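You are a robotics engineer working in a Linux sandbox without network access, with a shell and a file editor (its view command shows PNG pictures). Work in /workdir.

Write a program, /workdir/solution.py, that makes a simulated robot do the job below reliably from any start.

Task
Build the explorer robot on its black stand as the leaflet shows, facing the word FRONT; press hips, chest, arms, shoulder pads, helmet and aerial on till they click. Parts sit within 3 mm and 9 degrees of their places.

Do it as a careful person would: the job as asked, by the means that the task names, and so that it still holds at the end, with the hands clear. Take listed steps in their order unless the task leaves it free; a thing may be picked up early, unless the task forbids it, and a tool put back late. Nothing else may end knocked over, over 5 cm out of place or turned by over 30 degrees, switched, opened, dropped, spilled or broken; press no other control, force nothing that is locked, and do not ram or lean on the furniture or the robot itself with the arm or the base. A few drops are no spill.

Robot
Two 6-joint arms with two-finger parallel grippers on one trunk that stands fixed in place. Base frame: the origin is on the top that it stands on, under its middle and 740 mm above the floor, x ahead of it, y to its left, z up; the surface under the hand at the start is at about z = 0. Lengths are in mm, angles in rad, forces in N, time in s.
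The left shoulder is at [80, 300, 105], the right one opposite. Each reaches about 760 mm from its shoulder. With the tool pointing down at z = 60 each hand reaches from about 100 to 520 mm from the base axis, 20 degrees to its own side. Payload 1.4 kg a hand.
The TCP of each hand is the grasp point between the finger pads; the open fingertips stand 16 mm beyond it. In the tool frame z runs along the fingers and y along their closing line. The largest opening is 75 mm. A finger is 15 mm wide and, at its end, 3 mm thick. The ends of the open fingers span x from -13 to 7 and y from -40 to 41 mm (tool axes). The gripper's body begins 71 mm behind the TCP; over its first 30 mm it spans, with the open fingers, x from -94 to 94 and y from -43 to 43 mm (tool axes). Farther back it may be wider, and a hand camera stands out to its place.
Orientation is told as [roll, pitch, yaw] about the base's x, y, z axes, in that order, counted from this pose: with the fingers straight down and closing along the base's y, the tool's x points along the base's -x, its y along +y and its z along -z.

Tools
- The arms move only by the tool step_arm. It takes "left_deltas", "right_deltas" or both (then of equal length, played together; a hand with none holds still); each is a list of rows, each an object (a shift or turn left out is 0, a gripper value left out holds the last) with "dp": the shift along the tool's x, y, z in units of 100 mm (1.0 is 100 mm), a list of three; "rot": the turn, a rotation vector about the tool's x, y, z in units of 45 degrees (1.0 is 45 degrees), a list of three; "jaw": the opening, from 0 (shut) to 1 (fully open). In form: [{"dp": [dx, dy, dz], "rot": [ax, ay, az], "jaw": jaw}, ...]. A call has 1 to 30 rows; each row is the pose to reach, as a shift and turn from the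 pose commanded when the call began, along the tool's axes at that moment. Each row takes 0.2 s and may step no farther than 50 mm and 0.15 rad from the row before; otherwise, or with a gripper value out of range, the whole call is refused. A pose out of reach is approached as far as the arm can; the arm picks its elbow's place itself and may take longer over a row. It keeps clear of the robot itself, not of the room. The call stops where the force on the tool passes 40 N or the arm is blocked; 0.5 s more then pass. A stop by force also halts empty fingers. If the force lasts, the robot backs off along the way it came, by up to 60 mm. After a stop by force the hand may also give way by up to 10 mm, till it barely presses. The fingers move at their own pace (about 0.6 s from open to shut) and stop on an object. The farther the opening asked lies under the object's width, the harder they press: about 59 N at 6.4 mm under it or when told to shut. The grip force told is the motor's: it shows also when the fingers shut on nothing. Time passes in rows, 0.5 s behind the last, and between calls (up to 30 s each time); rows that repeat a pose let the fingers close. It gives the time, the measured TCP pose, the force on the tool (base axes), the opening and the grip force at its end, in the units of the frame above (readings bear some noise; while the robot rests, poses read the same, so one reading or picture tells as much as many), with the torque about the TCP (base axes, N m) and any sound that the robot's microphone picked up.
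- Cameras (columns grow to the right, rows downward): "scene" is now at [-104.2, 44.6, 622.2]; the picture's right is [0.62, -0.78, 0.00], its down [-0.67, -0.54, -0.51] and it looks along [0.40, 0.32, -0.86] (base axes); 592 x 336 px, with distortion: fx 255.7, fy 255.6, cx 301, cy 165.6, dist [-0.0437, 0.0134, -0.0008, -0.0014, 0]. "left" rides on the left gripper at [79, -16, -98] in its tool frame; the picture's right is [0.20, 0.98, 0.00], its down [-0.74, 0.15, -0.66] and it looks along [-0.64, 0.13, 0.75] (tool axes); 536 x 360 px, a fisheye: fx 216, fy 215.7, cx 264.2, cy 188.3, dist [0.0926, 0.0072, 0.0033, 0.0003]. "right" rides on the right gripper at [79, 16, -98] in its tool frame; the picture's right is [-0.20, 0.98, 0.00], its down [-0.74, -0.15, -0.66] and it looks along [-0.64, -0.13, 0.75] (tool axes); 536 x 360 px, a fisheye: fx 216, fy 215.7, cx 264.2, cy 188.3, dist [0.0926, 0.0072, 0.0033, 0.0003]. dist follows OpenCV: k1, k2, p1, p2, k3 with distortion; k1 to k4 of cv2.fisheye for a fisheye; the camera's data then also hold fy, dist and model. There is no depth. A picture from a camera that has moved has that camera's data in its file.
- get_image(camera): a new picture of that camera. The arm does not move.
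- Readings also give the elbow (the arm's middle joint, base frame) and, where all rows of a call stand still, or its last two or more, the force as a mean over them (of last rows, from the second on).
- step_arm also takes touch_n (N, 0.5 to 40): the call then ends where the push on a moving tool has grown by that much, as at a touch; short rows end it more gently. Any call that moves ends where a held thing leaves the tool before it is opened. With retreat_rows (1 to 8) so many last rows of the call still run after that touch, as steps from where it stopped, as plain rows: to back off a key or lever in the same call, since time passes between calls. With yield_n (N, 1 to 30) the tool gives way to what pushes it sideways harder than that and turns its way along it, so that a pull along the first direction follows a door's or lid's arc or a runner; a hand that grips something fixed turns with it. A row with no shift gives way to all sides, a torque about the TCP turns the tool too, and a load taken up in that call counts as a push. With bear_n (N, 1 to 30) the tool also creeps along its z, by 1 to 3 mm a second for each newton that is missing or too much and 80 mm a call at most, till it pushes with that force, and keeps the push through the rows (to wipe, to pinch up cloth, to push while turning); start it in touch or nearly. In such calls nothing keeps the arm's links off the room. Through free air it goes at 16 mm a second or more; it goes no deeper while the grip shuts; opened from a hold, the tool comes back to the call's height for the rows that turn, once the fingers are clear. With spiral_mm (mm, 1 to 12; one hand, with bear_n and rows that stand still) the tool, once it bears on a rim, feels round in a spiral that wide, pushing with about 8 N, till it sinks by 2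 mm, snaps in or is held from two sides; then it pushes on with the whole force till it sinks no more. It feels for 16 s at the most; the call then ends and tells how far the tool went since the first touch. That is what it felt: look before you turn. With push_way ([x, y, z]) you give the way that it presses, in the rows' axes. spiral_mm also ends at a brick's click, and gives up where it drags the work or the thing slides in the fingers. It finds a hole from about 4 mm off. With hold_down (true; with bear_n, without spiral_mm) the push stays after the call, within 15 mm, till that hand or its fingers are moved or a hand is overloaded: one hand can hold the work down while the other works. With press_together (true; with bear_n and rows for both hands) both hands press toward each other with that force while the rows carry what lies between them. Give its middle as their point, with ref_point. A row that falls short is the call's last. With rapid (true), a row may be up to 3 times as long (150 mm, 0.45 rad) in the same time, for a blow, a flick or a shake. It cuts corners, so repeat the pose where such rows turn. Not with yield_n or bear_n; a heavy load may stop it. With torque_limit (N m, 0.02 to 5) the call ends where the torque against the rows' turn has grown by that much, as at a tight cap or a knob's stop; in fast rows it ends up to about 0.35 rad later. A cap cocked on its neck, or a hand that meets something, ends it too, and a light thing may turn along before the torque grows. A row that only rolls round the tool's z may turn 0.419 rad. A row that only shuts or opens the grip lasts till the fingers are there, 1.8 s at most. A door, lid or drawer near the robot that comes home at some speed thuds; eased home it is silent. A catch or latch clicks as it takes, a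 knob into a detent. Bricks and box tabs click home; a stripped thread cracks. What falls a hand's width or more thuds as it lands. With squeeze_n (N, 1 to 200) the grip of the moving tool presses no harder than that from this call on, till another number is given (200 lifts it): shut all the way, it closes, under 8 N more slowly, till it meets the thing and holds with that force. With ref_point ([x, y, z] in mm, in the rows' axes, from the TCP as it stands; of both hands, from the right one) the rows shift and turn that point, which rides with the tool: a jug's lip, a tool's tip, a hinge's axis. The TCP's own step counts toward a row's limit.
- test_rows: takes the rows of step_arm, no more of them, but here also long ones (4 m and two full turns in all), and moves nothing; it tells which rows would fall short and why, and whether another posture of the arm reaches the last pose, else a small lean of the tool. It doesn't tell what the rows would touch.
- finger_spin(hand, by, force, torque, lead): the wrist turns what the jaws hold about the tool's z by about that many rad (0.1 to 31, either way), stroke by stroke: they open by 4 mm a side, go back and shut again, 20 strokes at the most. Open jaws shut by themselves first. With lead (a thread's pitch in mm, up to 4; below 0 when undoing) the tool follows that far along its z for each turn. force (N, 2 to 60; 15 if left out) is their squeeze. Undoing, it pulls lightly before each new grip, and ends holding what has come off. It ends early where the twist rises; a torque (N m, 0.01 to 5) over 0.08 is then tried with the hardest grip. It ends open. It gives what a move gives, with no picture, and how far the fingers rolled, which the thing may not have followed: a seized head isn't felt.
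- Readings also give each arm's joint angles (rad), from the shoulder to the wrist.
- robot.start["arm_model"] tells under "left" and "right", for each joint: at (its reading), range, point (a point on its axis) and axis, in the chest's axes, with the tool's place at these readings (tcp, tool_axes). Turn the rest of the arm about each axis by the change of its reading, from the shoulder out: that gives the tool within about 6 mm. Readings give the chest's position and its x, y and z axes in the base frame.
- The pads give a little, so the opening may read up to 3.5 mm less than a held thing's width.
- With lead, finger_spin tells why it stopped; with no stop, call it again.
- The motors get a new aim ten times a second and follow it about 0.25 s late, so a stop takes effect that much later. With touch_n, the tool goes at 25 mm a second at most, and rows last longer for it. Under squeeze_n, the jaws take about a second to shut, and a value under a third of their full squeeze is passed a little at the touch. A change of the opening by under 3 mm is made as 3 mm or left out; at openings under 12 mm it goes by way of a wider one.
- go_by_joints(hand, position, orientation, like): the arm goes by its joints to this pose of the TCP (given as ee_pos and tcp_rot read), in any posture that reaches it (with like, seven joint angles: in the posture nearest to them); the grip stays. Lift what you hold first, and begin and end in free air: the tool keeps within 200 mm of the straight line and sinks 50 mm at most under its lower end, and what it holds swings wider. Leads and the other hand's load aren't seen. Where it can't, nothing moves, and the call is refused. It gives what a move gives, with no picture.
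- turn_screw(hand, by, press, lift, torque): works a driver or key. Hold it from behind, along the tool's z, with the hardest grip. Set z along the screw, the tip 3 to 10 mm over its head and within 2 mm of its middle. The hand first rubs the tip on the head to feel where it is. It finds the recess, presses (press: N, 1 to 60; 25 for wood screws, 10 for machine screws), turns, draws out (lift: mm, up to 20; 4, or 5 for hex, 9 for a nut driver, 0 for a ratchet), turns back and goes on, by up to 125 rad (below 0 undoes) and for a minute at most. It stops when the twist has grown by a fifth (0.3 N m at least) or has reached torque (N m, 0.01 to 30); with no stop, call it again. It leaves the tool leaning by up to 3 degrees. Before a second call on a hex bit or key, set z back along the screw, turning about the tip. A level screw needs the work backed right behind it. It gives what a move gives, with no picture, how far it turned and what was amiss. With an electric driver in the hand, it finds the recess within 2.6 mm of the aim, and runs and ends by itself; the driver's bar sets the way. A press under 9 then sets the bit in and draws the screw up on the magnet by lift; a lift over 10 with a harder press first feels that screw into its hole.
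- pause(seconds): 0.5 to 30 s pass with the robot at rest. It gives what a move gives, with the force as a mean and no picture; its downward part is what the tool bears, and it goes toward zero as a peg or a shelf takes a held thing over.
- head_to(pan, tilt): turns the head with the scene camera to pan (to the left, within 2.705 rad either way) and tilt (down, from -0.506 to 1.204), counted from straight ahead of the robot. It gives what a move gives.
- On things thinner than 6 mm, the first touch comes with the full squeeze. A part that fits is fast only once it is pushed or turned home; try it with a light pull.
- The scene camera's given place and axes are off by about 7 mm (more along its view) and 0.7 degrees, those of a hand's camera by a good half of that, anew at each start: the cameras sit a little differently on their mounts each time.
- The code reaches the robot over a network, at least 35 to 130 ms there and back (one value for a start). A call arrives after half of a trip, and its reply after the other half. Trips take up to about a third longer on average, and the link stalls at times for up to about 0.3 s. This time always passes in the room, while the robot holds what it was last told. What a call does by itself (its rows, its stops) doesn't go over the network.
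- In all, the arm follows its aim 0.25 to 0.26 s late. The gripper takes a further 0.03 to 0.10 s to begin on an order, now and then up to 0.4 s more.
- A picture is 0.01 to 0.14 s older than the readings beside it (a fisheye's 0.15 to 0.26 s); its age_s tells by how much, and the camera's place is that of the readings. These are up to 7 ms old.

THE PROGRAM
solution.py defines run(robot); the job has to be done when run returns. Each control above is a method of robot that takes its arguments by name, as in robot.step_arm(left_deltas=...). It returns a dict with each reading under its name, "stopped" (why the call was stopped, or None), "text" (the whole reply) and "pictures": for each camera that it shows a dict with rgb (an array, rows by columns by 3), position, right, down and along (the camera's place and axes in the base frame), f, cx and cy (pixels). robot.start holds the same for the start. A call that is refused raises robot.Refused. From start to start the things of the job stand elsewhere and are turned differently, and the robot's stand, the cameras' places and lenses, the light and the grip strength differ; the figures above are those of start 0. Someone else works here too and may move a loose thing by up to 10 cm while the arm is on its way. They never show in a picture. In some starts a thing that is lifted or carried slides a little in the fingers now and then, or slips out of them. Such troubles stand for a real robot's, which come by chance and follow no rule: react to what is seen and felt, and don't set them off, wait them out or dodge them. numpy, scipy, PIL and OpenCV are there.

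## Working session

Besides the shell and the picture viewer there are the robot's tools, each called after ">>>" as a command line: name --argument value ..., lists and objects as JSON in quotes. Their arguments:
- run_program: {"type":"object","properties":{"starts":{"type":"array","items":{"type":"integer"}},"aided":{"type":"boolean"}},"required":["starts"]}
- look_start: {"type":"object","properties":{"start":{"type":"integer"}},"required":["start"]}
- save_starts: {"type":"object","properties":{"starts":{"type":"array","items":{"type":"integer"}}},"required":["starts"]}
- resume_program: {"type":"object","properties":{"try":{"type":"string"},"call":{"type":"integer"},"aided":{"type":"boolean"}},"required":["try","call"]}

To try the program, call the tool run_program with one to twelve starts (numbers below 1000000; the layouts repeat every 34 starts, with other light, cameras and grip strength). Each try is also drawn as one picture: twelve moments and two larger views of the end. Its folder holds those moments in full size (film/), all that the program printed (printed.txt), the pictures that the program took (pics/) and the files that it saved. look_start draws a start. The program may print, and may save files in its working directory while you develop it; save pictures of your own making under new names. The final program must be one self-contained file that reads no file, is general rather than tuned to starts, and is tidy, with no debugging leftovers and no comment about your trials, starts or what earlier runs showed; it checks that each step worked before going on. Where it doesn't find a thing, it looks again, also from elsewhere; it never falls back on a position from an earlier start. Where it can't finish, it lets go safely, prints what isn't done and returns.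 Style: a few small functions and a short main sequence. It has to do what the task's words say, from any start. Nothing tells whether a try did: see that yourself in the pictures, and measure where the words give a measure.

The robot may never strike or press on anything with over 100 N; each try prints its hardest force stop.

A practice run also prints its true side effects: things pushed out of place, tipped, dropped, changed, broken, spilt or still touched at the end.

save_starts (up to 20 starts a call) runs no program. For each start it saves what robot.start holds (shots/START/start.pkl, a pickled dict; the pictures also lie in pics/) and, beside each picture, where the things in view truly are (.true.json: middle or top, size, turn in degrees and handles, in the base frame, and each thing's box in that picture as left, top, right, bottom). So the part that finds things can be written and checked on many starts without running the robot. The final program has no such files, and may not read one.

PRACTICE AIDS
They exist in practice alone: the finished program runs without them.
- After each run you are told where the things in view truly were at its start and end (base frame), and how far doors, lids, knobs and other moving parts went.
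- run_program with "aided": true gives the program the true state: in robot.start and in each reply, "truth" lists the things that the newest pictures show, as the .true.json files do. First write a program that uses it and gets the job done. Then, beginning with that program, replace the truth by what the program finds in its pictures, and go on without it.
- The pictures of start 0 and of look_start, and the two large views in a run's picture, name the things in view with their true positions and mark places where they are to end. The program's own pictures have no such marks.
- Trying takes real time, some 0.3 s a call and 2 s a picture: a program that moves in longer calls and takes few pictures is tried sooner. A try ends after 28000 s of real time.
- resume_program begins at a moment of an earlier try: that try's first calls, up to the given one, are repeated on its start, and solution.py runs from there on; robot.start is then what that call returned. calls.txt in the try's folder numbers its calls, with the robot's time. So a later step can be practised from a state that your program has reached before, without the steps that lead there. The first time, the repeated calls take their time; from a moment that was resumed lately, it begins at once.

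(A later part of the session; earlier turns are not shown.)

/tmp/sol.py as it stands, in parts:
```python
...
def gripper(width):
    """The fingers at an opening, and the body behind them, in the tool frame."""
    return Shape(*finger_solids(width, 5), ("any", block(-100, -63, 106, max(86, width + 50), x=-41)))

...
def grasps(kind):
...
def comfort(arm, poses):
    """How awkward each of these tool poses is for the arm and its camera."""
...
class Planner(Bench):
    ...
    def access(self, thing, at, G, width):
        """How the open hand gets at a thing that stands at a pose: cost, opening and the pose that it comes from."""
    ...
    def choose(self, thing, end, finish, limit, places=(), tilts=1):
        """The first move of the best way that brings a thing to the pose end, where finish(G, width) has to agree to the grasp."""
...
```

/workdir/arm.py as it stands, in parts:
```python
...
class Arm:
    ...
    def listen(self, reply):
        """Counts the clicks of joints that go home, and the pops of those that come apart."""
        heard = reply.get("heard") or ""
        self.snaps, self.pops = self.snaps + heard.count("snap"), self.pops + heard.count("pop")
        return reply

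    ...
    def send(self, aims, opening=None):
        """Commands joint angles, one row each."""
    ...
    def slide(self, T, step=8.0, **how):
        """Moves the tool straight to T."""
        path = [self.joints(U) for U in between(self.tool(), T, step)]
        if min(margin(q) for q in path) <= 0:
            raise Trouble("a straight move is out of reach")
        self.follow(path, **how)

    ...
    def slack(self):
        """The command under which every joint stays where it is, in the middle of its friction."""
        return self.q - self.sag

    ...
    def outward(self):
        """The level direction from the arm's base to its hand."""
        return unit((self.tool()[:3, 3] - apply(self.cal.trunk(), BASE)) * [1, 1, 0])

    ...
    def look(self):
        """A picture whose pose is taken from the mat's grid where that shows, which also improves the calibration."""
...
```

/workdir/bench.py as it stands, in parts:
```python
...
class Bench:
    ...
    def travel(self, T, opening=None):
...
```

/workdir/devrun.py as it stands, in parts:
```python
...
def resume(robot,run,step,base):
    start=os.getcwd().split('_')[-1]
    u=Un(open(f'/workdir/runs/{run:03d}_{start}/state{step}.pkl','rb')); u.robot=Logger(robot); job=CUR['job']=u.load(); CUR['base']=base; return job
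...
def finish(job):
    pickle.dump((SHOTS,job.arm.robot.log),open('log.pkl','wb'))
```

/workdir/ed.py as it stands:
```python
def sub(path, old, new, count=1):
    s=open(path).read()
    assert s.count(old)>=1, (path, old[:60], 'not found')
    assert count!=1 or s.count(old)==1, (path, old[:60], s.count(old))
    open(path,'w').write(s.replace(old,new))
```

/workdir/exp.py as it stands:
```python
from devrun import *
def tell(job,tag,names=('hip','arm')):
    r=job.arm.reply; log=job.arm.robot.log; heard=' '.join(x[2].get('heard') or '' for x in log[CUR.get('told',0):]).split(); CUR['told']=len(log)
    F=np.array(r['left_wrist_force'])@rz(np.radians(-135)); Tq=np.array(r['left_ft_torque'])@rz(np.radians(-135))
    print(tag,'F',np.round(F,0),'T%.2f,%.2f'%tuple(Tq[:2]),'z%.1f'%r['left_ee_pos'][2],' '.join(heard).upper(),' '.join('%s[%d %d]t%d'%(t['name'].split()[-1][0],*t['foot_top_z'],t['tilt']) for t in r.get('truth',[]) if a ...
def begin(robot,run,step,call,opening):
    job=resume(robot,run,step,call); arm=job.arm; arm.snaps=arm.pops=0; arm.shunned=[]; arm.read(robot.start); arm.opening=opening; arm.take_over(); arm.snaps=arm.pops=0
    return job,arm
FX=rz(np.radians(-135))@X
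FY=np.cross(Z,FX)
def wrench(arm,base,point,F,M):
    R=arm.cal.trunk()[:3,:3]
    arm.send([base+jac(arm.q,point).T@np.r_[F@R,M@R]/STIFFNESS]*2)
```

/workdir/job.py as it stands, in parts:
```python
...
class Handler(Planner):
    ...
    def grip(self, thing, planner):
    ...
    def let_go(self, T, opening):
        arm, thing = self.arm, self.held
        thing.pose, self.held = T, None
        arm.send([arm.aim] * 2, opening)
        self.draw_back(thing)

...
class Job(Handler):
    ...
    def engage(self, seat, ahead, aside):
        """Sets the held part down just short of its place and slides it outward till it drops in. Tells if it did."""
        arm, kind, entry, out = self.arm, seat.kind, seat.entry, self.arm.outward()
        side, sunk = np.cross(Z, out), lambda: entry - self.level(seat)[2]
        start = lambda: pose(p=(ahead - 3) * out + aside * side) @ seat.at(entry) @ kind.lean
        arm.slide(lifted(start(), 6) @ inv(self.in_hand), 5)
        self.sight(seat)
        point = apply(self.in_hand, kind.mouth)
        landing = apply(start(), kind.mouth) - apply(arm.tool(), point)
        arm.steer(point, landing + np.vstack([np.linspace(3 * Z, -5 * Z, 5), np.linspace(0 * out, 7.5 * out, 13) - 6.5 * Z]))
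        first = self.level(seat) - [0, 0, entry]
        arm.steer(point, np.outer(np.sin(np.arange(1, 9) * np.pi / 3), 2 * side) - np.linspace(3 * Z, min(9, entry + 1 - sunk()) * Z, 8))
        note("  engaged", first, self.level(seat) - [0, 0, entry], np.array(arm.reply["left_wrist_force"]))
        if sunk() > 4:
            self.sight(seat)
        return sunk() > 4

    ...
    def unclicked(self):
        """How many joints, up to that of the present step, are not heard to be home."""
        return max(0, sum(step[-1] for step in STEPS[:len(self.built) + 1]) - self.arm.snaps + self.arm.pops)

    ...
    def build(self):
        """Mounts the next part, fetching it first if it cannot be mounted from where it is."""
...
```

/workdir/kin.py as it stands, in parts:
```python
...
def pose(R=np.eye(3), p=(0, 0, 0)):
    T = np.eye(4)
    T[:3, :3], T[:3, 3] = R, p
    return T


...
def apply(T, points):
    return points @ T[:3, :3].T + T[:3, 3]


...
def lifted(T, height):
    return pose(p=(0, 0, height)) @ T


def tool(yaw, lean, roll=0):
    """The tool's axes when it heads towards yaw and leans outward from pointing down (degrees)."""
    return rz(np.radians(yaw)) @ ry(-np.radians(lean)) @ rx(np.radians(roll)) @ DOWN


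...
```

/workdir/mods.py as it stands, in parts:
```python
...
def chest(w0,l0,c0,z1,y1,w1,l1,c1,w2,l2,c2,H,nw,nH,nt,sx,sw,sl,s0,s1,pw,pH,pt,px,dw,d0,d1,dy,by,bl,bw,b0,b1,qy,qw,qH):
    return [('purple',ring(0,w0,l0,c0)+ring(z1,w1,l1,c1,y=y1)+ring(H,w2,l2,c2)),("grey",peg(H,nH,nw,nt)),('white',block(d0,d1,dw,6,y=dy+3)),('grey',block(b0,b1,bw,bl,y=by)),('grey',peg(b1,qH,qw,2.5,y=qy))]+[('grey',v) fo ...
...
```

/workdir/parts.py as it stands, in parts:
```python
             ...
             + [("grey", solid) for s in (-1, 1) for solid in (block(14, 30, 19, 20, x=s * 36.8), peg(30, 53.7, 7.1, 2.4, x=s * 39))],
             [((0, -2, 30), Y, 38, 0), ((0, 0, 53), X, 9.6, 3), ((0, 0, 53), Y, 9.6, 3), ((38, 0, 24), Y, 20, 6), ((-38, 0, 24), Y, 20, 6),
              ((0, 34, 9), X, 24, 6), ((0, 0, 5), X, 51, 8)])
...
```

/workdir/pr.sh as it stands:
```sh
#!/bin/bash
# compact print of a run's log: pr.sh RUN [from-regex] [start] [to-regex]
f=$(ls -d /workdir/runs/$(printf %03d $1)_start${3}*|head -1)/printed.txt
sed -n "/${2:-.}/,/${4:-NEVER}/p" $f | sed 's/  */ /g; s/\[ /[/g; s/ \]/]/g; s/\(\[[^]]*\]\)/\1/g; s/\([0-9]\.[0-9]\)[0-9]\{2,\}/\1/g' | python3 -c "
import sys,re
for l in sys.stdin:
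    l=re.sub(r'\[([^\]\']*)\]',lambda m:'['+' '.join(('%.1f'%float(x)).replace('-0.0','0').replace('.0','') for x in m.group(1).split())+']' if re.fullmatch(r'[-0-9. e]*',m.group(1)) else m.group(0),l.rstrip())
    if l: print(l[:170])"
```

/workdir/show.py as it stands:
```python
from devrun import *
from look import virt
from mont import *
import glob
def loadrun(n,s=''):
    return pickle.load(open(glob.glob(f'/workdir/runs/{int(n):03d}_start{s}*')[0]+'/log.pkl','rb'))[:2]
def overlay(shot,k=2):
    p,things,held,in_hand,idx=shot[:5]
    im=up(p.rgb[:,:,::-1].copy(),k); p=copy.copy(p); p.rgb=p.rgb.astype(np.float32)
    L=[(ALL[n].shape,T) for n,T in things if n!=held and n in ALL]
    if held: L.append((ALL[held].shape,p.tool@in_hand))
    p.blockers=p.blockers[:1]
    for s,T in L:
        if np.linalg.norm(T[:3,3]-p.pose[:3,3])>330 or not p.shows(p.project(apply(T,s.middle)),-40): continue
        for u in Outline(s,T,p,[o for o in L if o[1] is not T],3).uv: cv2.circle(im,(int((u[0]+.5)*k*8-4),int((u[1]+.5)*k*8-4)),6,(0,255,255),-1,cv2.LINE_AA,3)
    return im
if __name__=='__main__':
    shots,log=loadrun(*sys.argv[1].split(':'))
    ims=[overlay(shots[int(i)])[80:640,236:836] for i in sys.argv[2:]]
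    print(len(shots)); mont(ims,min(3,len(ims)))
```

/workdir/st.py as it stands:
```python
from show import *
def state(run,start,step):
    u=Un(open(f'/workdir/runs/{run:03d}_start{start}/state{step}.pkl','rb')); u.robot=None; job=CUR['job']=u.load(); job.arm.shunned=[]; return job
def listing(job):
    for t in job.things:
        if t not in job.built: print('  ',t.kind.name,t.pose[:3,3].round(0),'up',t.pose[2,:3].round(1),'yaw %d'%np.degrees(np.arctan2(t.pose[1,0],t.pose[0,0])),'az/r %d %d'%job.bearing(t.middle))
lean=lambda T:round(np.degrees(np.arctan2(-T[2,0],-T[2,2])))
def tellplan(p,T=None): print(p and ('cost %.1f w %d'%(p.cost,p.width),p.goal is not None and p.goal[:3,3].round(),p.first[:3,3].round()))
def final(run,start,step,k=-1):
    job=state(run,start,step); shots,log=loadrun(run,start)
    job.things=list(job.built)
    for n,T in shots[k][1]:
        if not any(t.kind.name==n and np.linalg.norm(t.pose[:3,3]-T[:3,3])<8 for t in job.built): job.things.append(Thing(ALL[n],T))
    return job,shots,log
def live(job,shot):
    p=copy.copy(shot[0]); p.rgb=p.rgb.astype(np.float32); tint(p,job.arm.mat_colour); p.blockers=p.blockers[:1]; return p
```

```bash
cd /workdir; ./pr.sh 40 "^10 " 10 "^11 "; ./pr.sh 40 "^10 " 9 "^11 "; ./pr.sh 40 "^10 " 11 "^13 "; cat > solution.py <<'EOF'
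import sys; sys.path.insert(0,'/workdir')
from exp import *
import job as J
RF=rz(np.radians(-135))
def load(job):
    r=job.arm.reply; F=-np.array(r['left_wrist_force']); M=-np.array(r['left_ft_torque'])+np.cross((job.arm.tool()[:3,3]-job.built[6].pose[:3,3])/1e3,F)
    return 'F[%.0f %.0f %.0f] M[%.2f %.2f %.2f]'%(*F@RF,*M@RF)
def truth(job):
    r=job.arm.listen(job.arm.robot.get_image(camera='left'))
    return ' '.join('%s%d'%(t['name'].split()[-1][0],t['foot_top_z'][0]) for t in r['truth'] if any(k in t['name'] for k in ('hip','chest','stand','arm')))
def repair(job):
    arm=job.arm; chest=job.all(CHEST)[0]; job.stale=False
    job.grip(chest,lambda: job.choose(chest,chest.pose,lambda G,w:(0,0) if w==9.6 else None,50))
    chest.pose[2,3]=148.5; point=apply(job.in_hand,np.array([0,0,50.])); base=arm.slack()
    wrench(arm,base,point,13*Z,0*Z); print('lift',load(job)[:12],truth(job),end=' ')
    for f in (0,12,24,30,38,42):
        wrench(arm,base,point,-f*Z+.12*f*arm.outward(),0*Z)
        if not job.unclicked(): break
    print('push',f,load(job),arm.snaps,arm.pops,truth(job)); arm.send([base]*2); job.let_go(chest.pose,arm.width+12)
def poke(job,seat,R,x,k,top):
    arm=job.arm; T=pose(R); pts=apply(T,gripper(9).points[:8]); tip=np.array([6.3,0,14.7]) if R[2,0]<0 else np.array([-3.8,0,14.7])
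    T=pose(R,apply(seat.at(1.5),np.array([x,0,75.]))-R@tip)
    job.travel(lifted(T,25),9.5); job.look(); arm.slide(lifted(T,2),5); arm.slide(lifted(T,-1.5),3)
    base=arm.slack(); s0,p0=arm.snaps,arm.pops; print('poke',x,k,'at',apply(inv(seat.at())@arm.tool(),tip).round(1),end=' '); said=False
    for f in range(10,50,3):
        wrench(arm,base,tip,-f*Z-k*f*FX+.12*f*arm.outward(),0*Z)
        if arm.snaps>s0 and not said: said=True; print('SNAP',f,load(job),end=' ')
        if arm.pops>p0 or arm.reply['left_wrist_force'][2]>top: break
    print('POP'*(arm.pops-p0),f,load(job),apply(inv(seat.at())@arm.tool(),tip).round(1),end=' ')
    wrench(arm,base,tip,-f*.3*Z-k*f*.3*FX,0*Z); arm.send([base]*2); arm.slide(lifted(T,25)); print(arm.snaps,arm.pops,truth(job))
def run(robot):
    J.note=lambda *a:None
    job=resume(robot,40,10,413); arm=job.arm; arm.shunned=[]; job.snaps_before=arm.snaps
    try:
        seat=job.seat(); thing=job.all(LEFT_ARM)[0]; keep={}
        def press(s): keep['R']=arm.tool()[:3,:3]; print('grip',inv(job.in_hand)[:3,3].round(1),'R',(keep['R'].T@RF).round(2).tolist())
        job.press=press
        try: job.build()
        except Trouble as t: print(t)
        thing.pose=seat.at()
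        for x,k in ((0,.15),(0,0),(-3,0),(6,0),(12,0),(18,0)):
            poke(job,seat,keep['R'],x,k,33)
            if job.unclicked(): repair(job)
    except Exception: traceback.print_exc(file=sys.stdout)
    finish(job); print(' '*1500)
EOF
```

```text
10 left arm (call 413) wall 933 cpu 224
 plan 1.0 w 35 lean 28.0
 seen left arm 0.24 [0.2 1.3 0 0 0 1.6]
 gripped -1.7 share 0.18 in hand [-0.8 -0.4 2 0.5 -0.1 1.1]
 seen left arm 0.25 [-3.2 3 0 0 0 2.6]
 plan 7.4 w 18 lean 44.0
 other rest 0.16 0.16 [0 0 1]
 seen left arm 0.16 [0.3 -0.3 0 0 0 -0.1]
 gripped -0.8 share 0.2 in hand [-0.7 0.5 1.5 0.6 0.1 0.8]
 S 0.28 0.31 [0.1 0.1 -0.1] at [2.3 0.7 19] rot [-0.5 -3.6 -0.2]
 S 0.27 0.31 [0 0.1 0.3] at [2.4 -3 3.7] rot [-0.7 -3.7 -0.4]
 engaged [-1 -0.9 -3.9] [-1 -1 -8.2] [-0.5 0.4 2.1]
 S 0.32 0.3 [0 0.1 0.4] at [-1.3 -1.5 -8] rot [-3.8 -3.4 0]
 down [-1.2 -1.5 0.5] [0.4 -0.6 1.3] rot [-0.2 -0.1 0.3]
 press 29 [-1.6 -4.4 -8.7] [-3.4 -5 19.9] 4 1 rot [-1.1 -0.6 0.5]
 mounted 0.38 [-0.4 0 0.1 0.1 0.1 1.6]
11 shoulder pad (call 456) wall 1007 cpu 235
10 left arm (call 358) wall 834 cpu 211
 plan 0.9 w 35 lean 28.0
 seen left arm 0.26 [-0.4 0 0 0 0 -0.1]
 gripped -1.7 share 0.33 in hand [0.6 0.9 1.1 -0.7 0.1 -1]
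 seen left arm 0.21 [-2.6 0.3 0 0 0 0.7]
 plan 7.2 w 18 lean 40.0
 other rest 0.09 0.06 [0 0 1]
 seen left arm 0.09 [0 -0.6 0 0 0 0.3]
 gripped -0.7 share 0.27 in hand [0.9 0.4 1.2 -0.4 0.1 -0.3]
 S 0.26 0.3 [0.1 -0.3 0.5] at [0.7 -2.6 20.1] rot [-0.8 -3.8 0.1]
 S 0.27 0.4 [-0.1 0 -0.3] at [0.7 -3.3 5.5] rot [-0.4 -3.8 0]
 engaged [-1.2 -0.3 -4.7] [-1.1 -0.7 -8.3] [-1.4 0.1 2]
 S 0.27 0.3 [0 0 0.4] at [-0.7 -0.9 -8] rot [-3.7 -4.7 0.1]
 down [0.5 -0.2 0.5] [1 -0.8 0.9] rot [-0.1 -0.4 -0.1]
 press 29 [1 -4 -8.6] [-3.7 -5.9 20] 4 1 rot [-1.1 -1 0.2]
 mounted 0.38 [-0.4 -0.1 -0.2 0.1 0.1 -0.7]
11 shoulder pad (call 400) wall 921 cpu 225
10 left arm (call 332) wall 714 cpu 142
 plan 1.0 w 35 lean 28.0
 seen left arm 0.25 [-0.4 -0.2 0 0 0 -0.4]
 gripped -2.0 share 0.32 in hand [-0.4 -0.6 0.2 0.2 0.1 0.3]
 seen left arm 0.2 [-3.8 -0.1 0 0 0 2.2]
 plan 7.6 w 18 lean 44.0
 other rest 0.08 0.08 [0 0 1]
 seen left arm 0.08 [-0.6 1.7 0 0 0 2.5]
 gripped -1.0 share 0.18 in hand [-2.5 0.7 3.9 -0.5 -0.4 -0.3]
 S 0.25 0.33 [0 0.1 0.6] at [1.1 -5.5 18.5] rot [-0.9 -3.7 -0.1]
 S 0.25 0.35 [-0.1 0.1 0.1] at [0.8 -3.3 4.3] rot [-0.7 -3.8 0.3]
 engaged [-2.5 -1.3 -5.4] [-2.6 -1.6 -9.9] [-2.3 -0.8 2]
 S 0.28 0.37 [0 0.1 0.3] at [-2.4 -1.6 -9.7] rot [-4.6 -3.8 0.6]
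 down [-1.6 -1.4 0.3] [1.4 -0.9 1.4] rot [-0.1 0.4 0.4]
 press 26 [-2.1 -3.5 -4.7] [-3.3 -4.7 19.7] 4 0 rot [-0.5 0.1 0.8]
 mounted 0.41 [-0.5 -0.1 0.6 0.1 0.1 -0.1]
11 shoulder pad (call 374) wall 790 cpu 153
 plan 4.9 w 28 lean 36.0
 seen shoulder pad 0.31 [0 0 0 0 0 0.1]
 gripped -0.8 share 0.32 in hand [-0.3 0.2 0.9 -1.2 0.1 -1.9]
 S 0.38 0.37 [0.1 -0.2 -1] at [2.2 -1.1 19.4] rot [-0.4 0 -0.3]
 S 0.36 0.35 [-0.1 -0.2 0.2] at [2.4 -1.8 3.2] rot [-0.5 -0.1 -0.4]
 engaged [-0.2 0.8 -5.4] [-0.2 0.7 -9.2] [-3.1 -0.1 1.9]
 S 0.37 0.29 [-0.1 -0.2 -0.3] at [-0.5 -0.5 -9.1] rot [-2.7 -0.9 -0.2]
 down [-0.6 -1 1.4] [1.4 -0.1 1.6] rot [-0.5 0.1 0.1]
 press 24 [6.2 -2.3 -6] [8.5 6.2 19.6] 5 0 rot [-0.5 -1.4 -0.2]
 mounted 0.52 [-0.1 0.1 0.2 0 0 -1.8]
12 shoulder pad (call 400) wall 832 cpu 157
 plan 1.5 w 28 lean 28.0
 seen shoulder pad 0.26 [0.1 -0.1 0 0 0 -0.3]
 gripped -0.8 share 0.36 in hand [-2.6 0 0.6 -0.2 -0.4 -1.2]
 seen shoulder pad 0.32 [0.1 1.2 0 0 0 -0.6]
 plan 6.1 w 28 lean 40.0
 seen shoulder pad 0.35 [0.2 -0.1 0 0 0 0.2]
 gripped -1.1 share 0.29 in hand [1.3 0.3 1.8 -1.6 0 -1.7]
 S 0.43 0.3 [0 0.1 0.1] at [1.9 1.9 18.9] rot [0.2 -0.2 -0.3]
 S 0.36 0.3 [0.1 0.1 0.2] at [1.8 -2.8 4.6] rot [-0.2 -0.5 0]
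 engaged [0.3 0.4 -6.3] [0.2 0.2 -8.5] [-1.2 1.2 1.2]
 S 0.28 0.3 [0 0.1 0.8] at [-0.2 -0.7 -8.7] rot [-3 -1.1 0.2]
 down [0.5 -0.6 1.4] [0.6 -0.2 2] rot [0 0 0.1]
 press 24 [-1.5 -2.1 -2] [-5.5 -8 18.9] 6 0 rot [0.1 0.3 0.4]
 mounted 0.32 [0 0.1 0.5 -0.1 0 -3.5]
13 backpack (call 440) wall 899 cpu 165
```

>>> resume_program --try "040_start10" --call 413 --aided true

```text
start 10: the program ran to its end; ended at 1040 s after 76 calls; force stops 0; side effects: none; picture: runs/044_start10/film.png
truly, at the start (base frame, mm): purple boot middle [463.0, 385.0, 8.0], turned -104.0 degrees; white shin middle [558.0, 214.0, 22.0], turned -97.0 degrees; grey thigh middle [545.0, 279.0, 18.0], turned -134.0 degrees; purple boot middle [226.0, 237.0, 8.0], turned -130.0 degrees; white shin middle [361.0, 167.0, 22.0], turned -129.0 degrees; grey thigh middle [408.0, 135.0, 18.0], turned -137.0 degrees; black waist middle [519.0, 322.0, 8.0], turned -152.0 degrees; blue air tank middle [387.0, 39.0, 23.0], turned -118.0 degrees; blue air tank middle [323.0, 84.0, 23.0], turned -155.0 degrees; grey backpack middle [248.0, 100.0, 11.0], turned -148.0 degrees; flag middle [236.0, -78.0, 47.0], turned -135.0 degrees; yellow lantern middle [202.0, -21.0, 33.0], turned -135.0 degrees; white hip block middle [377.0, 434.0, 25.0], turned -153.0 degrees; purple chest middle [632.0, 370.0, 29.0], turned -119.0 degrees; white arm middle [613.0, 484.0, 38.0], turned -145.0 degrees; white arm middle [102.0, 107.0, 38.0], turned -140.0 degrees
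truly, at the end (base frame, mm): purple boot middle [440.0, 268.0, 24.0], turned -135.0 degrees; white shin middle [415.0, 234.0, 54.0], turned -135.0 degrees; grey thigh middle [417.0, 233.0, 94.0], turned -135.0 degrees; purple boot middle [411.0, 238.0, 24.0], turned -135.0 degrees; white shin middle [445.0, 263.0, 54.0], turned -135.0 degrees; grey thigh middle [446.0, 263.0, 94.0], turned -135.0 degrees; black waist middle [431.0, 248.0, 140.0], turned -135.0 degrees; blue air tank middle [387.0, 39.0, 23.0], turned -118.0 degrees; blue air tank middle [323.0, 84.0, 23.0], turned -155.0 degrees; grey backpack middle [248.0, 100.0, 11.0], turned -148.0 degrees; flag middle [236.0, -78.0, 47.0], turned -135.0 degrees; yellow lantern middle [202.0, -21.0, 33.0], turned -135.0 degrees; white hip block middle [430.0, 249.0, 137.0], turned -134.0 degrees; purple chest middle [439.0, 240.0, 177.0], turned -135.0 degrees; white arm middle [450.0, 298.0, 154.0], turned -133.0 degrees; white arm middle [381.0, 228.0, 154.0], turned -135.0 degrees
0.08] POP 31 F[-3 2 -23] M[-0.16 0.74 0.08] [ 1.4  2.1 64.5] 5 1 b112 c148 a116 a116
poke 0 0 at [ 0.9 -0.1 75.5] POP 22 F[-2 0 -17] M[-0.04 0.61 -0.02] [ 4.5  2.2 70.7] 6 2 b113 c149 a117 a117
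poke -3 0 at [-2.8  1.3 75.9] POP 25 F[-1 1 -20] M[0.01 0.70 0.00] [ 1.5  2.3 69.8] 6 3 b112 c148 a116 a116
Traceback (most recent call last):
  File "solution.py", line 43, in run
    if job.unclicked(): repair(job)
                        ~~~~~~^^^^^
  File "solution.py", line 13, in repair
    job.grip(chest,lambda: job.choose(chest,chest.pose,lambda G,w:(0,0) if w==9.6 else None,50))
    ~~~~~~~~^^^^^^^^^^^^^^^^^^^^^^^^^^^^^^^^^^^^^^^^^^^^^^^^^^^^^^^^^^^^^^^^^^^^^^^^^^^^^^^^^^^^
  File "/workdir/job.py", line 39, in grip
    arm, plan = self.arm, self.approach(thing, planner)
                          ~~~~~~~~~~~~~^^^^^^^^^^^^^^^^
  File "/workdir/job.py", line 28, in approach
    raise Trouble(f"there is no way to grip the {thing.kind.name}")
arm.Trouble: there is no way to grip the chest
```

```bash
cd /workdir; head -5 runs/044_start10/printed.txt | cut -c1-400
```

```text
grip [24.8  0.1 66.9] R [[0.68, 0.03, -0.73], [0.05, -1.0, -0.0], [-0.73, -0.03, -0.68]]
the left arm is not home
poke 0 0.15 at [ 0.1  1.2 76.8] SNAP 31 F[-3 2 -23] M[-0.16 0.74 0.08] POP 31 F[-3 2 -23] M[-0.16 0.74 0.08] [ 1.4  2.1 64.5] 5 1 b112 c148 a116 a116
poke 0 0 at [ 0.9 -0.1 75.5] POP 22 F[-2 0 -17] M[-0.04 0.61 -0.02] [ 4.5  2.2 70.7] 6 2 b113 c149 a117 a117
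poke -3 0 at [-2.8  1.3 75.9] POP 25 F[-1 1 -20] M[0.01 0.70 0.00] [ 1.5  2.3 69.8] 6 3 b112 c148 a116 a116
```

```bash
cd /workdir; cat > t61.py <<'EOF'
from st import *
job=state(40,10,11); chest=job.all(CHEST)[0]; arm=job.arm
for g in grasps(CHEST):
    if g.width==9.6:
        c=comfort(arm,(chest.pose@g.G)[None])[0]
        if c<14: print(g.G[:3,3].round(1),(g.G[:3,1]).round(),lean(chest.pose@g.G),round(c,1),g.fits,job.access(chest,chest.pose,g.G,9.6) is not None)
EOF
python3 t61.py | awk 'NR%3==0' | head -40
```

```text
[  0.  -11.2  55.8] [-1.  0.  0.] 76 5.3 False True
[  0.  -10.9  56.6] [-1.  0.  0.] 72 4.5 False True
[  0.  -10.7  57.3] [-1.  0.  0.] 68 3.7 False True
[  0.  -10.3  58. ] [-1.  0.  0.] 64 3.0 False True
[  0.  -10.   58.8] [-1.  0.  0.] 60 2.4 False True
[ 0.  -9.5 59.4] [-1.  0.  0.] 56 1.8 False True
[ 0.  -9.1 60.1] [-1.  0.  0.] 52 1.4 False True
[ 0.  -8.5 60.7] [-1.  0.  0.] 48 1.0 False True
[ 0.  -8.  61.3] [-1.  0.  0.] 44 0.6 False True
[ 0.  -7.4 61.8] [-1.  0.  0.] 40 0.4 False True
[ 0.  -6.8 62.3] [-1.  0.  0.] 36 0.3 False True
[ 0.  -6.1 62.8] [-1.  0.  0.] 32 0.2 False True
[ 0.  -5.4 63.2] [-1.  0.  0.] 28 0.8 False True
[ 0.  -4.7 63.5] [-1.  0.  0.] 24 1.7 False True
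[ 0.  -3.9 63.8] [-1.  0.  0.] 20 2.7 False False
[ 2.7  0.  60.5] [0. 1. 0.] -20 9.7 False False
[ 3.3  0.  60.3] [0. 1. 0.] -24 10.5 False True
[ 3.8  0.  60.1] [0. 1. 0.] -28 11.4 False True
[ 4.2  0.  59.8] [0. 1. 0.] -32 12.4 False True
[ 4.7  0.  59.5] [0. 1. 0.] -36 13.5 False True
[ 7.8  0.  54.9] [ 0. -1.  0.] 76 5.6 False True
[ 7.6  0.  55.5] [ 0. -1.  0.] 72 4.8 False True
[ 7.4  0.  56. ] [ 0. -1.  0.] 68 4.0 False True
[ 7.2  0.  56.5] [ 0. -1.  0.] 64 3.3 False True
[ 6.9  0.  57. ] [ 0. -1.  0.] 60 2.7 False True
[ 6.6  0.  57.5] [ 0. -1.  0.] 56 2.1 False True
[ 6.3  0.  57.9] [ 0. -1.  0.] 52 1.6 False True
[ 5.9  0.  58.4] [ 0. -1.  0.] 48 1.2 False True
[ 5.6  0.  58.8] [ 0. -1.  0.] 44 0.9 False True
[ 5.1  0.  59.1] [ 0. -1.  0.] 40 0.8 False True
[ 4.7  0.  59.5] [ 0. -1.  0.] 36 1.2 False True
[ 4.2  0.  59.8] [ 0. -1.  0.] 32 1.7 False True
[ 3.8  0.  60.1] [ 0. -1.  0.] 28 2.3 False False
```

```bash
cd /workdir; python3 - <<'EOF'
from ed import sub
sub('parts.py',"((0, 0, 53), X, 9.6, 3), ((0, 0, 53), Y, 9.6, 3)","((0, 0, 55), X, 9.6, 3), ((0, 0, 55), Y, 9.6, 3)")
sub('solution.py',"((0,.15),(0,0),(-3,0),(6,0),(12,0),(18,0))","((0,.45),(3,.45),(0,.3),(0,.65),(0,.15),(0,0))")
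sub('solution.py',"            if job.unclicked(): repair(job)\n","            if job.unclicked(): repair(job)\n")
sub('solution.py',"print(' '*1500)","print(' '*3000)")
EOF
python3 t61.py | grep "True True" | wc -l
```

```text
9
```

>>> resume_program --try "040_start10" --call 413 --aided true

```text
start 10: the program ran to its end; ended at 1016 s after 52 calls; force stops 1, the hardest at 41 N; side effects: fig chest is still touched; fig arm b is still touched; picture: runs/045_start10/film.png
truly, at the start (base frame, mm): purple boot middle [463.0, 385.0, 8.0], turned -104.0 degrees; white shin middle [558.0, 214.0, 22.0], turned -97.0 degrees; grey thigh middle [545.0, 279.0, 18.0], turned -134.0 degrees; purple boot middle [226.0, 237.0, 8.0], turned -130.0 degrees; white shin middle [361.0, 167.0, 22.0], turned -129.0 degrees; grey thigh middle [408.0, 135.0, 18.0], turned -137.0 degrees; black waist middle [519.0, 322.0, 8.0], turned -152.0 degrees; blue air tank middle [387.0, 39.0, 23.0], turned -118.0 degrees; blue air tank middle [323.0, 84.0, 23.0], turned -155.0 degrees; grey backpack middle [248.0, 100.0, 11.0], turned -148.0 degrees; flag middle [236.0, -78.0, 47.0], turned -135.0 degrees; yellow lantern middle [202.0, -21.0, 33.0], turned -135.0 degrees; white hip block middle [377.0, 434.0, 25.0], turned -153.0 degrees; purple chest middle [632.0, 370.0, 29.0], turned -119.0 degrees; white arm middle [613.0, 484.0, 38.0], turned -145.0 degrees; white arm middle [102.0, 107.0, 38.0], turned -140.0 degrees
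truly, at the end (base frame, mm): purple boot middle [440.0, 269.0, 24.0], turned -134.0 degrees; white shin middle [415.0, 235.0, 54.0], turned -134.0 degrees; grey thigh middle [416.0, 233.0, 94.0], turned -134.0 degrees; purple boot middle [411.0, 239.0, 24.0], turned -134.0 degrees; white shin middle [445.0, 265.0, 54.0], turned -134.0 degrees; grey thigh middle [446.0, 264.0, 94.0], turned -134.0 degrees; black waist middle [431.0, 248.0, 140.0], turned -134.0 degrees; blue air tank middle [387.0, 39.0, 23.0], turned -118.0 degrees; blue air tank middle [323.0, 84.0, 23.0], turned -155.0 degrees; grey backpack middle [248.0, 100.0, 11.0], turned -148.0 degrees; flag middle [236.0, -78.0, 47.0], turned -135.0 degrees; yellow lantern middle [202.0, -21.0, 33.0], turned -135.0 degrees; white hip block middle [430.0, 250.0, 137.0], turned -134.0 degrees; purple chest middle [439.0, 241.0, 178.0], turned -134.0 degrees; white arm middle [450.0, 299.0, 154.0], turned -133.0 degrees; white arm middle [381.0, 228.0, 154.0], turned -135.0 degrees
```

```bash
cd /workdir; grep -v "^ *$" runs/045_start10/printed.txt | cut -c1-300
```

```text
grip [26.3  0.2 66.6] R [[0.69, 0.05, -0.73], [0.05, -1.0, -0.02], [-0.73, -0.02, -0.69]]
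the left arm is not home
poke 0 0.45 at [-0.1  0.8 76.9] SNAP 28 F[-8 2 -20] M[-0.11 0.02 0.03] Traceback (most recent call last):
  File "solution.py", line 42, in run
    poke(job,seat,keep['R'],x,k,33)
    ~~~~^^^^^^^^^^^^^^^^^^^^^^^^^^^
  File "solution.py", line 26, in poke
    wrench(arm,base,tip,-f*Z-k*f*FX+.12*f*arm.outward(),0*Z)
    ~~~~~~^^^^^^^^^^^^^^^^^^^^^^^^^^^^^^^^^^^^^^^^^^^^^^^^^^
  File "/workdir/exp.py", line 13, in wrench
    arm.send([base+jac(arm.q,point).T@np.r_[F@R,M@R]/STIFFNESS]*2)
    ~~~~~~~~^^^^^^^^^^^^^^^^^^^^^^^^^^^^^^^^^^^^^^^^^^^^^^^^^^^^^^
  File "/workdir/arm.py", line 81, in send
    raise Trouble(why)
arm.Trouble: stopped in row 2 (left hand): the force on the tool passed its limit at 41 N (the readings are from after the stop); the commanded pose is now the measured one
```

```bash
cd /workdir; python3 - <<'EOF'
from ed import sub
sub('solution.py',"((0,.45),(3,.45),(0,.3),(0,.65),(0,.15),(0,0))","((0,.35),(4,.35),(8,.45),(0,.2),(0,0),(0,0),(0,0))")
sub('solution.py',"x,k,33)","x,k,29)")
EOF
```

```text
(no output)
```

>>> resume_program --try "040_start10" --call 413 --aided true

```text
start 10: the program ran to its end; ended at 1144 s after 168 calls; force stops 0; side effects: none; picture: runs/046_start10/film.png
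truly, at the start (base frame, mm): purple boot middle [463.0, 385.0, 8.0], turned -104.0 degrees; white shin middle [558.0, 214.0, 22.0], turned -97.0 degrees; grey thigh middle [545.0, 279.0, 18.0], turned -134.0 degrees; purple boot middle [226.0, 237.0, 8.0], turned -130.0 degrees; white shin middle [361.0, 167.0, 22.0], turned -129.0 degrees; grey thigh middle [408.0, 135.0, 18.0], turned -137.0 degrees; black waist middle [519.0, 322.0, 8.0], turned -152.0 degrees; blue air tank middle [387.0, 39.0, 23.0], turned -118.0 degrees; blue air tank middle [323.0, 84.0, 23.0], turned -155.0 degrees; grey backpack middle [248.0, 100.0, 11.0], turned -148.0 degrees; flag middle [236.0, -78.0, 47.0], turned -135.0 degrees; yellow lantern middle [202.0, -21.0, 33.0], turned -135.0 degrees; white hip block middle [377.0, 434.0, 25.0], turned -153.0 degrees; purple chest middle [632.0, 370.0, 29.0], turned -119.0 degrees; white arm middle [613.0, 484.0, 38.0], turned -145.0 degrees; white arm middle [102.0, 107.0, 38.0], turned -140.0 degrees
truly, at the end (base frame, mm): purple boot middle [440.0, 269.0, 24.0], turned -134.0 degrees; white shin middle [416.0, 234.0, 54.0], turned -135.0 degrees; grey thigh middle [416.0, 233.0, 94.0], turned -135.0 degrees; purple boot middle [411.0, 239.0, 24.0], turned -135.0 degrees; white shin middle [445.0, 264.0, 54.0], turned -134.0 degrees; grey thigh middle [446.0, 263.0, 94.0], turned -134.0 degrees; black waist middle [551.0, 151.0, 66.0], turned -131.0 degrees; blue air tank middle [387.0, 39.0, 23.0], turned -118.0 degrees; blue air tank middle [323.0, 84.0, 23.0], turned -155.0 degrees; grey backpack middle [248.0, 100.0, 11.0], turned -148.0 degrees; flag middle [236.0, -78.0, 47.0], turned -135.0 degrees; yellow lantern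 middle [202.0, -21.0, 33.0], turned -135.0 degrees; white hip block middle [553.0, 150.0, 69.0], turned -131.0 degrees; purple chest middle [539.0, 158.0, 30.0], turned -131.0 degrees; white arm middle [598.0, 174.0, 48.0], turned -132.0 degrees; white arm middle [534.0, 100.0, 55.0], turned -130.0 degrees
```

```bash
cd /workdir; grep -v "^ *$" runs/046_start10/printed.txt | cut -c1-300
```

```text
grip [25.8  0.1 67. ] R [[0.67, 0.03, -0.74], [0.05, -1.0, 0.0], [-0.74, -0.04, -0.68]]
the left arm is not home
poke 0 0.35 at [ 0.6  0.6 77.1] SNAP 31 F[-7 2 -22] M[-0.12 0.21 0.07]  43 F[-11 3 -31] M[-0.19 0.26 0.07] [-4.   1.3 65. ] 4 0 b113 c149 a117 a117
poke 4 0.35 at [ 4.6 -0.  76. ]  43 F[-12 3 -31] M[-0.21 0.38 0.07] [ 2.4  0.8 64.6] 4 0 b113 c149 a117 a117
poke 8 0.45 at [ 9.1 -0.4 75.8]  43 F[-12 3 -30] M[-0.24 0.17 0.09] [-3.3  1.  65.3] 4 0 b113 c149 a117 a117
poke 0 0.2 at [ 0.6  1.1 75.8] POP 40 F[-9 1 -34] M[-0.02 0.62 0.01] [ 2.5  2.4 63.9] 5 1 b112 c148 a116 a116
poke 0 0 at [ 0.6  0.5 75.3] POP 28 F[-3 1 -22] M[-0.13 0.81 -0.07] [ 7.8  1.9 65.2] 5 2 b114 c150 a118 a118
lift F[0 -1 2] M[ b134 c169 a138 a134 push 42 F[-3 -5 -30] M[0.08 -0.14 -0.04] 5 2 b120 c150 a125 a125
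  gone? left arm 7900.88
poke 0 0 at [ 0.2 -0.6 73.6]  49 F[1 0 -1] M[-0.03 0.14 0.01] [ 36.6  14.3 -23.2] 5 2 b41 c-4 a7 a14
  gone? left arm 4079.49
Traceback (most recent call last):
  File "solution.py", line 43, in run
    if job.unclicked(): repair(job)
                        ~~~~~~^^^^^
  File "solution.py", line 13, in repair
    job.grip(chest,lambda: job.choose(chest,chest.pose,lambda G,w:(0,0) if w==9.6 else None,50))
    ~~~~~~~~^^^^^^^^^^^^^^^^^^^^^^^^^^^^^^^^^^^^^^^^^^^^^^^^^^^^^^^^^^^^^^^^^^^^^^^^^^^^^^^^^^^^
  File "/workdir/job.py", line 39, in grip
    arm, plan = self.arm, self.approach(thing, planner)
                          ~~~~~~~~~~~~~^^^^^^^^^^^^^^^^
  File "/workdir/job.py", line 33, in approach
    raise Trouble(f"the {thing.kind.name} or a part near it is not where it was")
arm.Trouble: the chest or a part near it is not where it was
```

```bash
cd /workdir; ls runs | tail -4; grep -n "0, 0, 55" parts.py | cut -c1-120
python3 - <<'EOF'
from ed import sub
sub('solution.py',"""    wrench(arm,base,point,13*Z,0*Z); print('lift',load(job)[:12],truth(job),end=' ')
""","""    print('gripped',truth(job),end=' '); T0=arm.tool(); arm.slide(lifted(T0,6),2); print('lift',load(job)[:12],(arm.tool()-T0)[:3,3].round(1),truth(job),end=' ')
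    arm.slide(lifted(T0,1),2); print('down',load(job)[:12],truth(job),arm.snaps,arm.pops,end=' '); base=arm.slack()
""")
sub('solution.py',"((0,.35),(4,.35),(8,.45),(0,.2),(0,0),(0,0),(0,0))","((0,.4),(0,0),(0,0),(0,0),(0,0))")
sub('solution.py',"            if job.unclicked(): repair(job)\n","            if job.unclicked(): repair(job)\n            if job.unclicked(): repair(job)\n            if job.unclicked(): break\n")
sub('solution.py',"for f in (0,12,24,30,38,42):","for f in (12,24,30,38,42):")
EOF
cat solution.py | sed -n 11,22p
```

```text
043_start10
044_start10
045_start10
046_start10
97:             [((0, -2, 30), Y, 38, 0), ((0, 0, 55), X, 9.6, 3), ((0, 0, 55), Y, 9.6, 3), ((38, 0, 24), Y, 20, 6), ((-
113:               [((0, 0, 36), X, 14, 1), ((0, 0, 55), X, 22, 0)], 24)
def repair(job):
    arm=job.arm; chest=job.all(CHEST)[0]; job.stale=False
    job.grip(chest,lambda: job.choose(chest,chest.pose,lambda G,w:(0,0) if w==9.6 else None,50))
    chest.pose[2,3]=148.5; point=apply(job.in_hand,np.array([0,0,50.])); base=arm.slack()
    print('gripped',truth(job),end=' '); T0=arm.tool(); arm.slide(lifted(T0,6),2); print('lift',load(job)[:12],(arm.tool()-T0)[:3,3].round(1),truth(job),end=' ')
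    arm.slide(lifted(T0,1),2); print('down',load(job)[:12],truth(job),arm.snaps,arm.pops,end=' '); base=arm.slack()
    for f in (12,24,30,38,42):
        wrench(arm,base,point,-f*Z+.12*f*arm.outward(),0*Z)
        if not job.unclicked(): break
    print('push',f,load(job),arm.snaps,arm.pops,truth(job)); arm.send([base]*2); job.let_go(chest.pose,arm.width+12)
def poke(job,seat,R,x,k,top):
    arm=job.arm; T=pose(R); pts=apply(T,gripper(9).points[:8]); tip=np.array([6.3,0,14.7]) if R[2,0]<0 else np.array([-3.8,0,14.7])
```

>>> resume_program --try "040_start10" --call 413 --aided true

```text
start 10: the program ran to its end; ended at 1141 s after 160 calls; force stops 0; side effects: none; picture: runs/047_start10/film.png
truly, at the start (base frame, mm): purple boot middle [463.0, 385.0, 8.0], turned -104.0 degrees; white shin middle [558.0, 214.0, 22.0], turned -97.0 degrees; grey thigh middle [545.0, 279.0, 18.0], turned -134.0 degrees; purple boot middle [226.0, 237.0, 8.0], turned -130.0 degrees; white shin middle [361.0, 167.0, 22.0], turned -129.0 degrees; grey thigh middle [408.0, 135.0, 18.0], turned -137.0 degrees; black waist middle [519.0, 322.0, 8.0], turned -152.0 degrees; blue air tank middle [387.0, 39.0, 23.0], turned -118.0 degrees; blue air tank middle [323.0, 84.0, 23.0], turned -155.0 degrees; grey backpack middle [248.0, 100.0, 11.0], turned -148.0 degrees; flag middle [236.0, -78.0, 47.0], turned -135.0 degrees; yellow lantern middle [202.0, -21.0, 33.0], turned -135.0 degrees; white hip block middle [377.0, 434.0, 25.0], turned -153.0 degrees; purple chest middle [632.0, 370.0, 29.0], turned -119.0 degrees; white arm middle [613.0, 484.0, 38.0], turned -145.0 degrees; white arm middle [102.0, 107.0, 38.0], turned -140.0 degrees
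truly, at the end (base frame, mm): purple boot middle [440.0, 268.0, 24.0], turned -134.0 degrees; white shin middle [416.0, 234.0, 54.0], turned -134.0 degrees; grey thigh middle [417.0, 233.0, 94.0], turned -134.0 degrees; purple boot middle [411.0, 239.0, 24.0], turned -134.0 degrees; white shin middle [445.0, 264.0, 54.0], turned -134.0 degrees; grey thigh middle [446.0, 263.0, 94.0], turned -134.0 degrees; black waist middle [431.0, 248.0, 140.0], turned -134.0 degrees; blue air tank middle [387.0, 39.0, 23.0], turned -118.0 degrees; blue air tank middle [323.0, 84.0, 23.0], turned -155.0 degrees; grey backpack middle [248.0, 100.0, 11.0], turned -148.0 degrees; flag middle [236.0, -78.0, 47.0], turned -135.0 degrees; yellow lantern middle [202.0, -21.0, 33.0], turned -135.0 degrees; white hip block middle [430.0, 249.0, 137.0], turned -134.0 degrees; purple chest middle [439.0, 240.0, 178.0], turned -134.0 degrees; white arm middle [450.0, 298.0, 154.0], turned -133.0 degrees; white arm middle [381.0, 228.0, 154.0], turned -135.0 degrees
```

```bash
cd /workdir; grep -v "^ *$" runs/047_start10/printed.txt | cut -c1-300
```

```text
grip [26.4  0.1 64.7] R [[0.69, 0.04, -0.73], [0.05, -1.0, -0.0], [-0.73, -0.03, -0.69]]
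the left arm is not home
poke 0 0.4 at [ 0.1  1.2 76.8] SNAP 28 F[-8 1 -20] M[-0.05 0.14 0.01]  43 F[-12 3 -30] M[-0.22 0.14 0.06] [-6.7  1.6 65.1] 4 0 b112 c149 a117 a117
poke 0 0 at [ 0.5 -0.4 75.8] POP 22 F[-0 0 -17] M[0.04 0.61 0.04] [ 3.   0.6 71.4] 4 1 b114 c150 a118 a118
gripped b113 c149 a117 a119 lift F[-1 0 2] M[ [ 0.5 -0.4  0.2] b114 c149 a117 a119 down F[2 -1 -1] M b113 c149 a117 a118 4 1 push 30 F[-0 1 -22] M[-0.11 -0.01 0.11] 5 1 b112 c148 a117 a117
poke 0 0 at [ 0.1 -0.5 75.1] POP 25 F[-3 0 -21] M[0.01 0.53 -0.00] [ 4.4  1.1 69. ] 6 2 b112 c148 a116 a116
poke 0 0 at [-0.7 -0.1 74.8] POP 31 F[-2 1 -24] M[-0.05 0.74 -0.02] [ 4.4  0.4 63.7] 6 3 b112 c148 a116 a116
gripped b112 c148 a116 a117 lift F[-1 1 3] M[ [ 0.5 -0.2  4.1] b115 c151 a119 a121 down F[1 -1 -2] M b113 c149 a117 a119 6 3 push 24 F[-2 2 -18] M[-0.20 -0.20 0.02] 7 3 b112 c148 a117 a117
poke 0 0 at [-0.4  0.1 75.2] POP 25 F[-3 -0 -21] M[0.08 0.56 -0.05] [ 4.2  1.2 69.2] 7 4 b112 c148 a116 a116
gripped b112 c148 a116 a117 lift F[-1 0 4] M[ [0.5 0.  3.7] b115 c150 a119 a120 down F[2 -0 -2] M b113 c149 a117 a118 7 4 push 30 F[-3 1 -22] M[-0.09 -0.31 -0.00] 8 4 b112 c148 a117 a117
```

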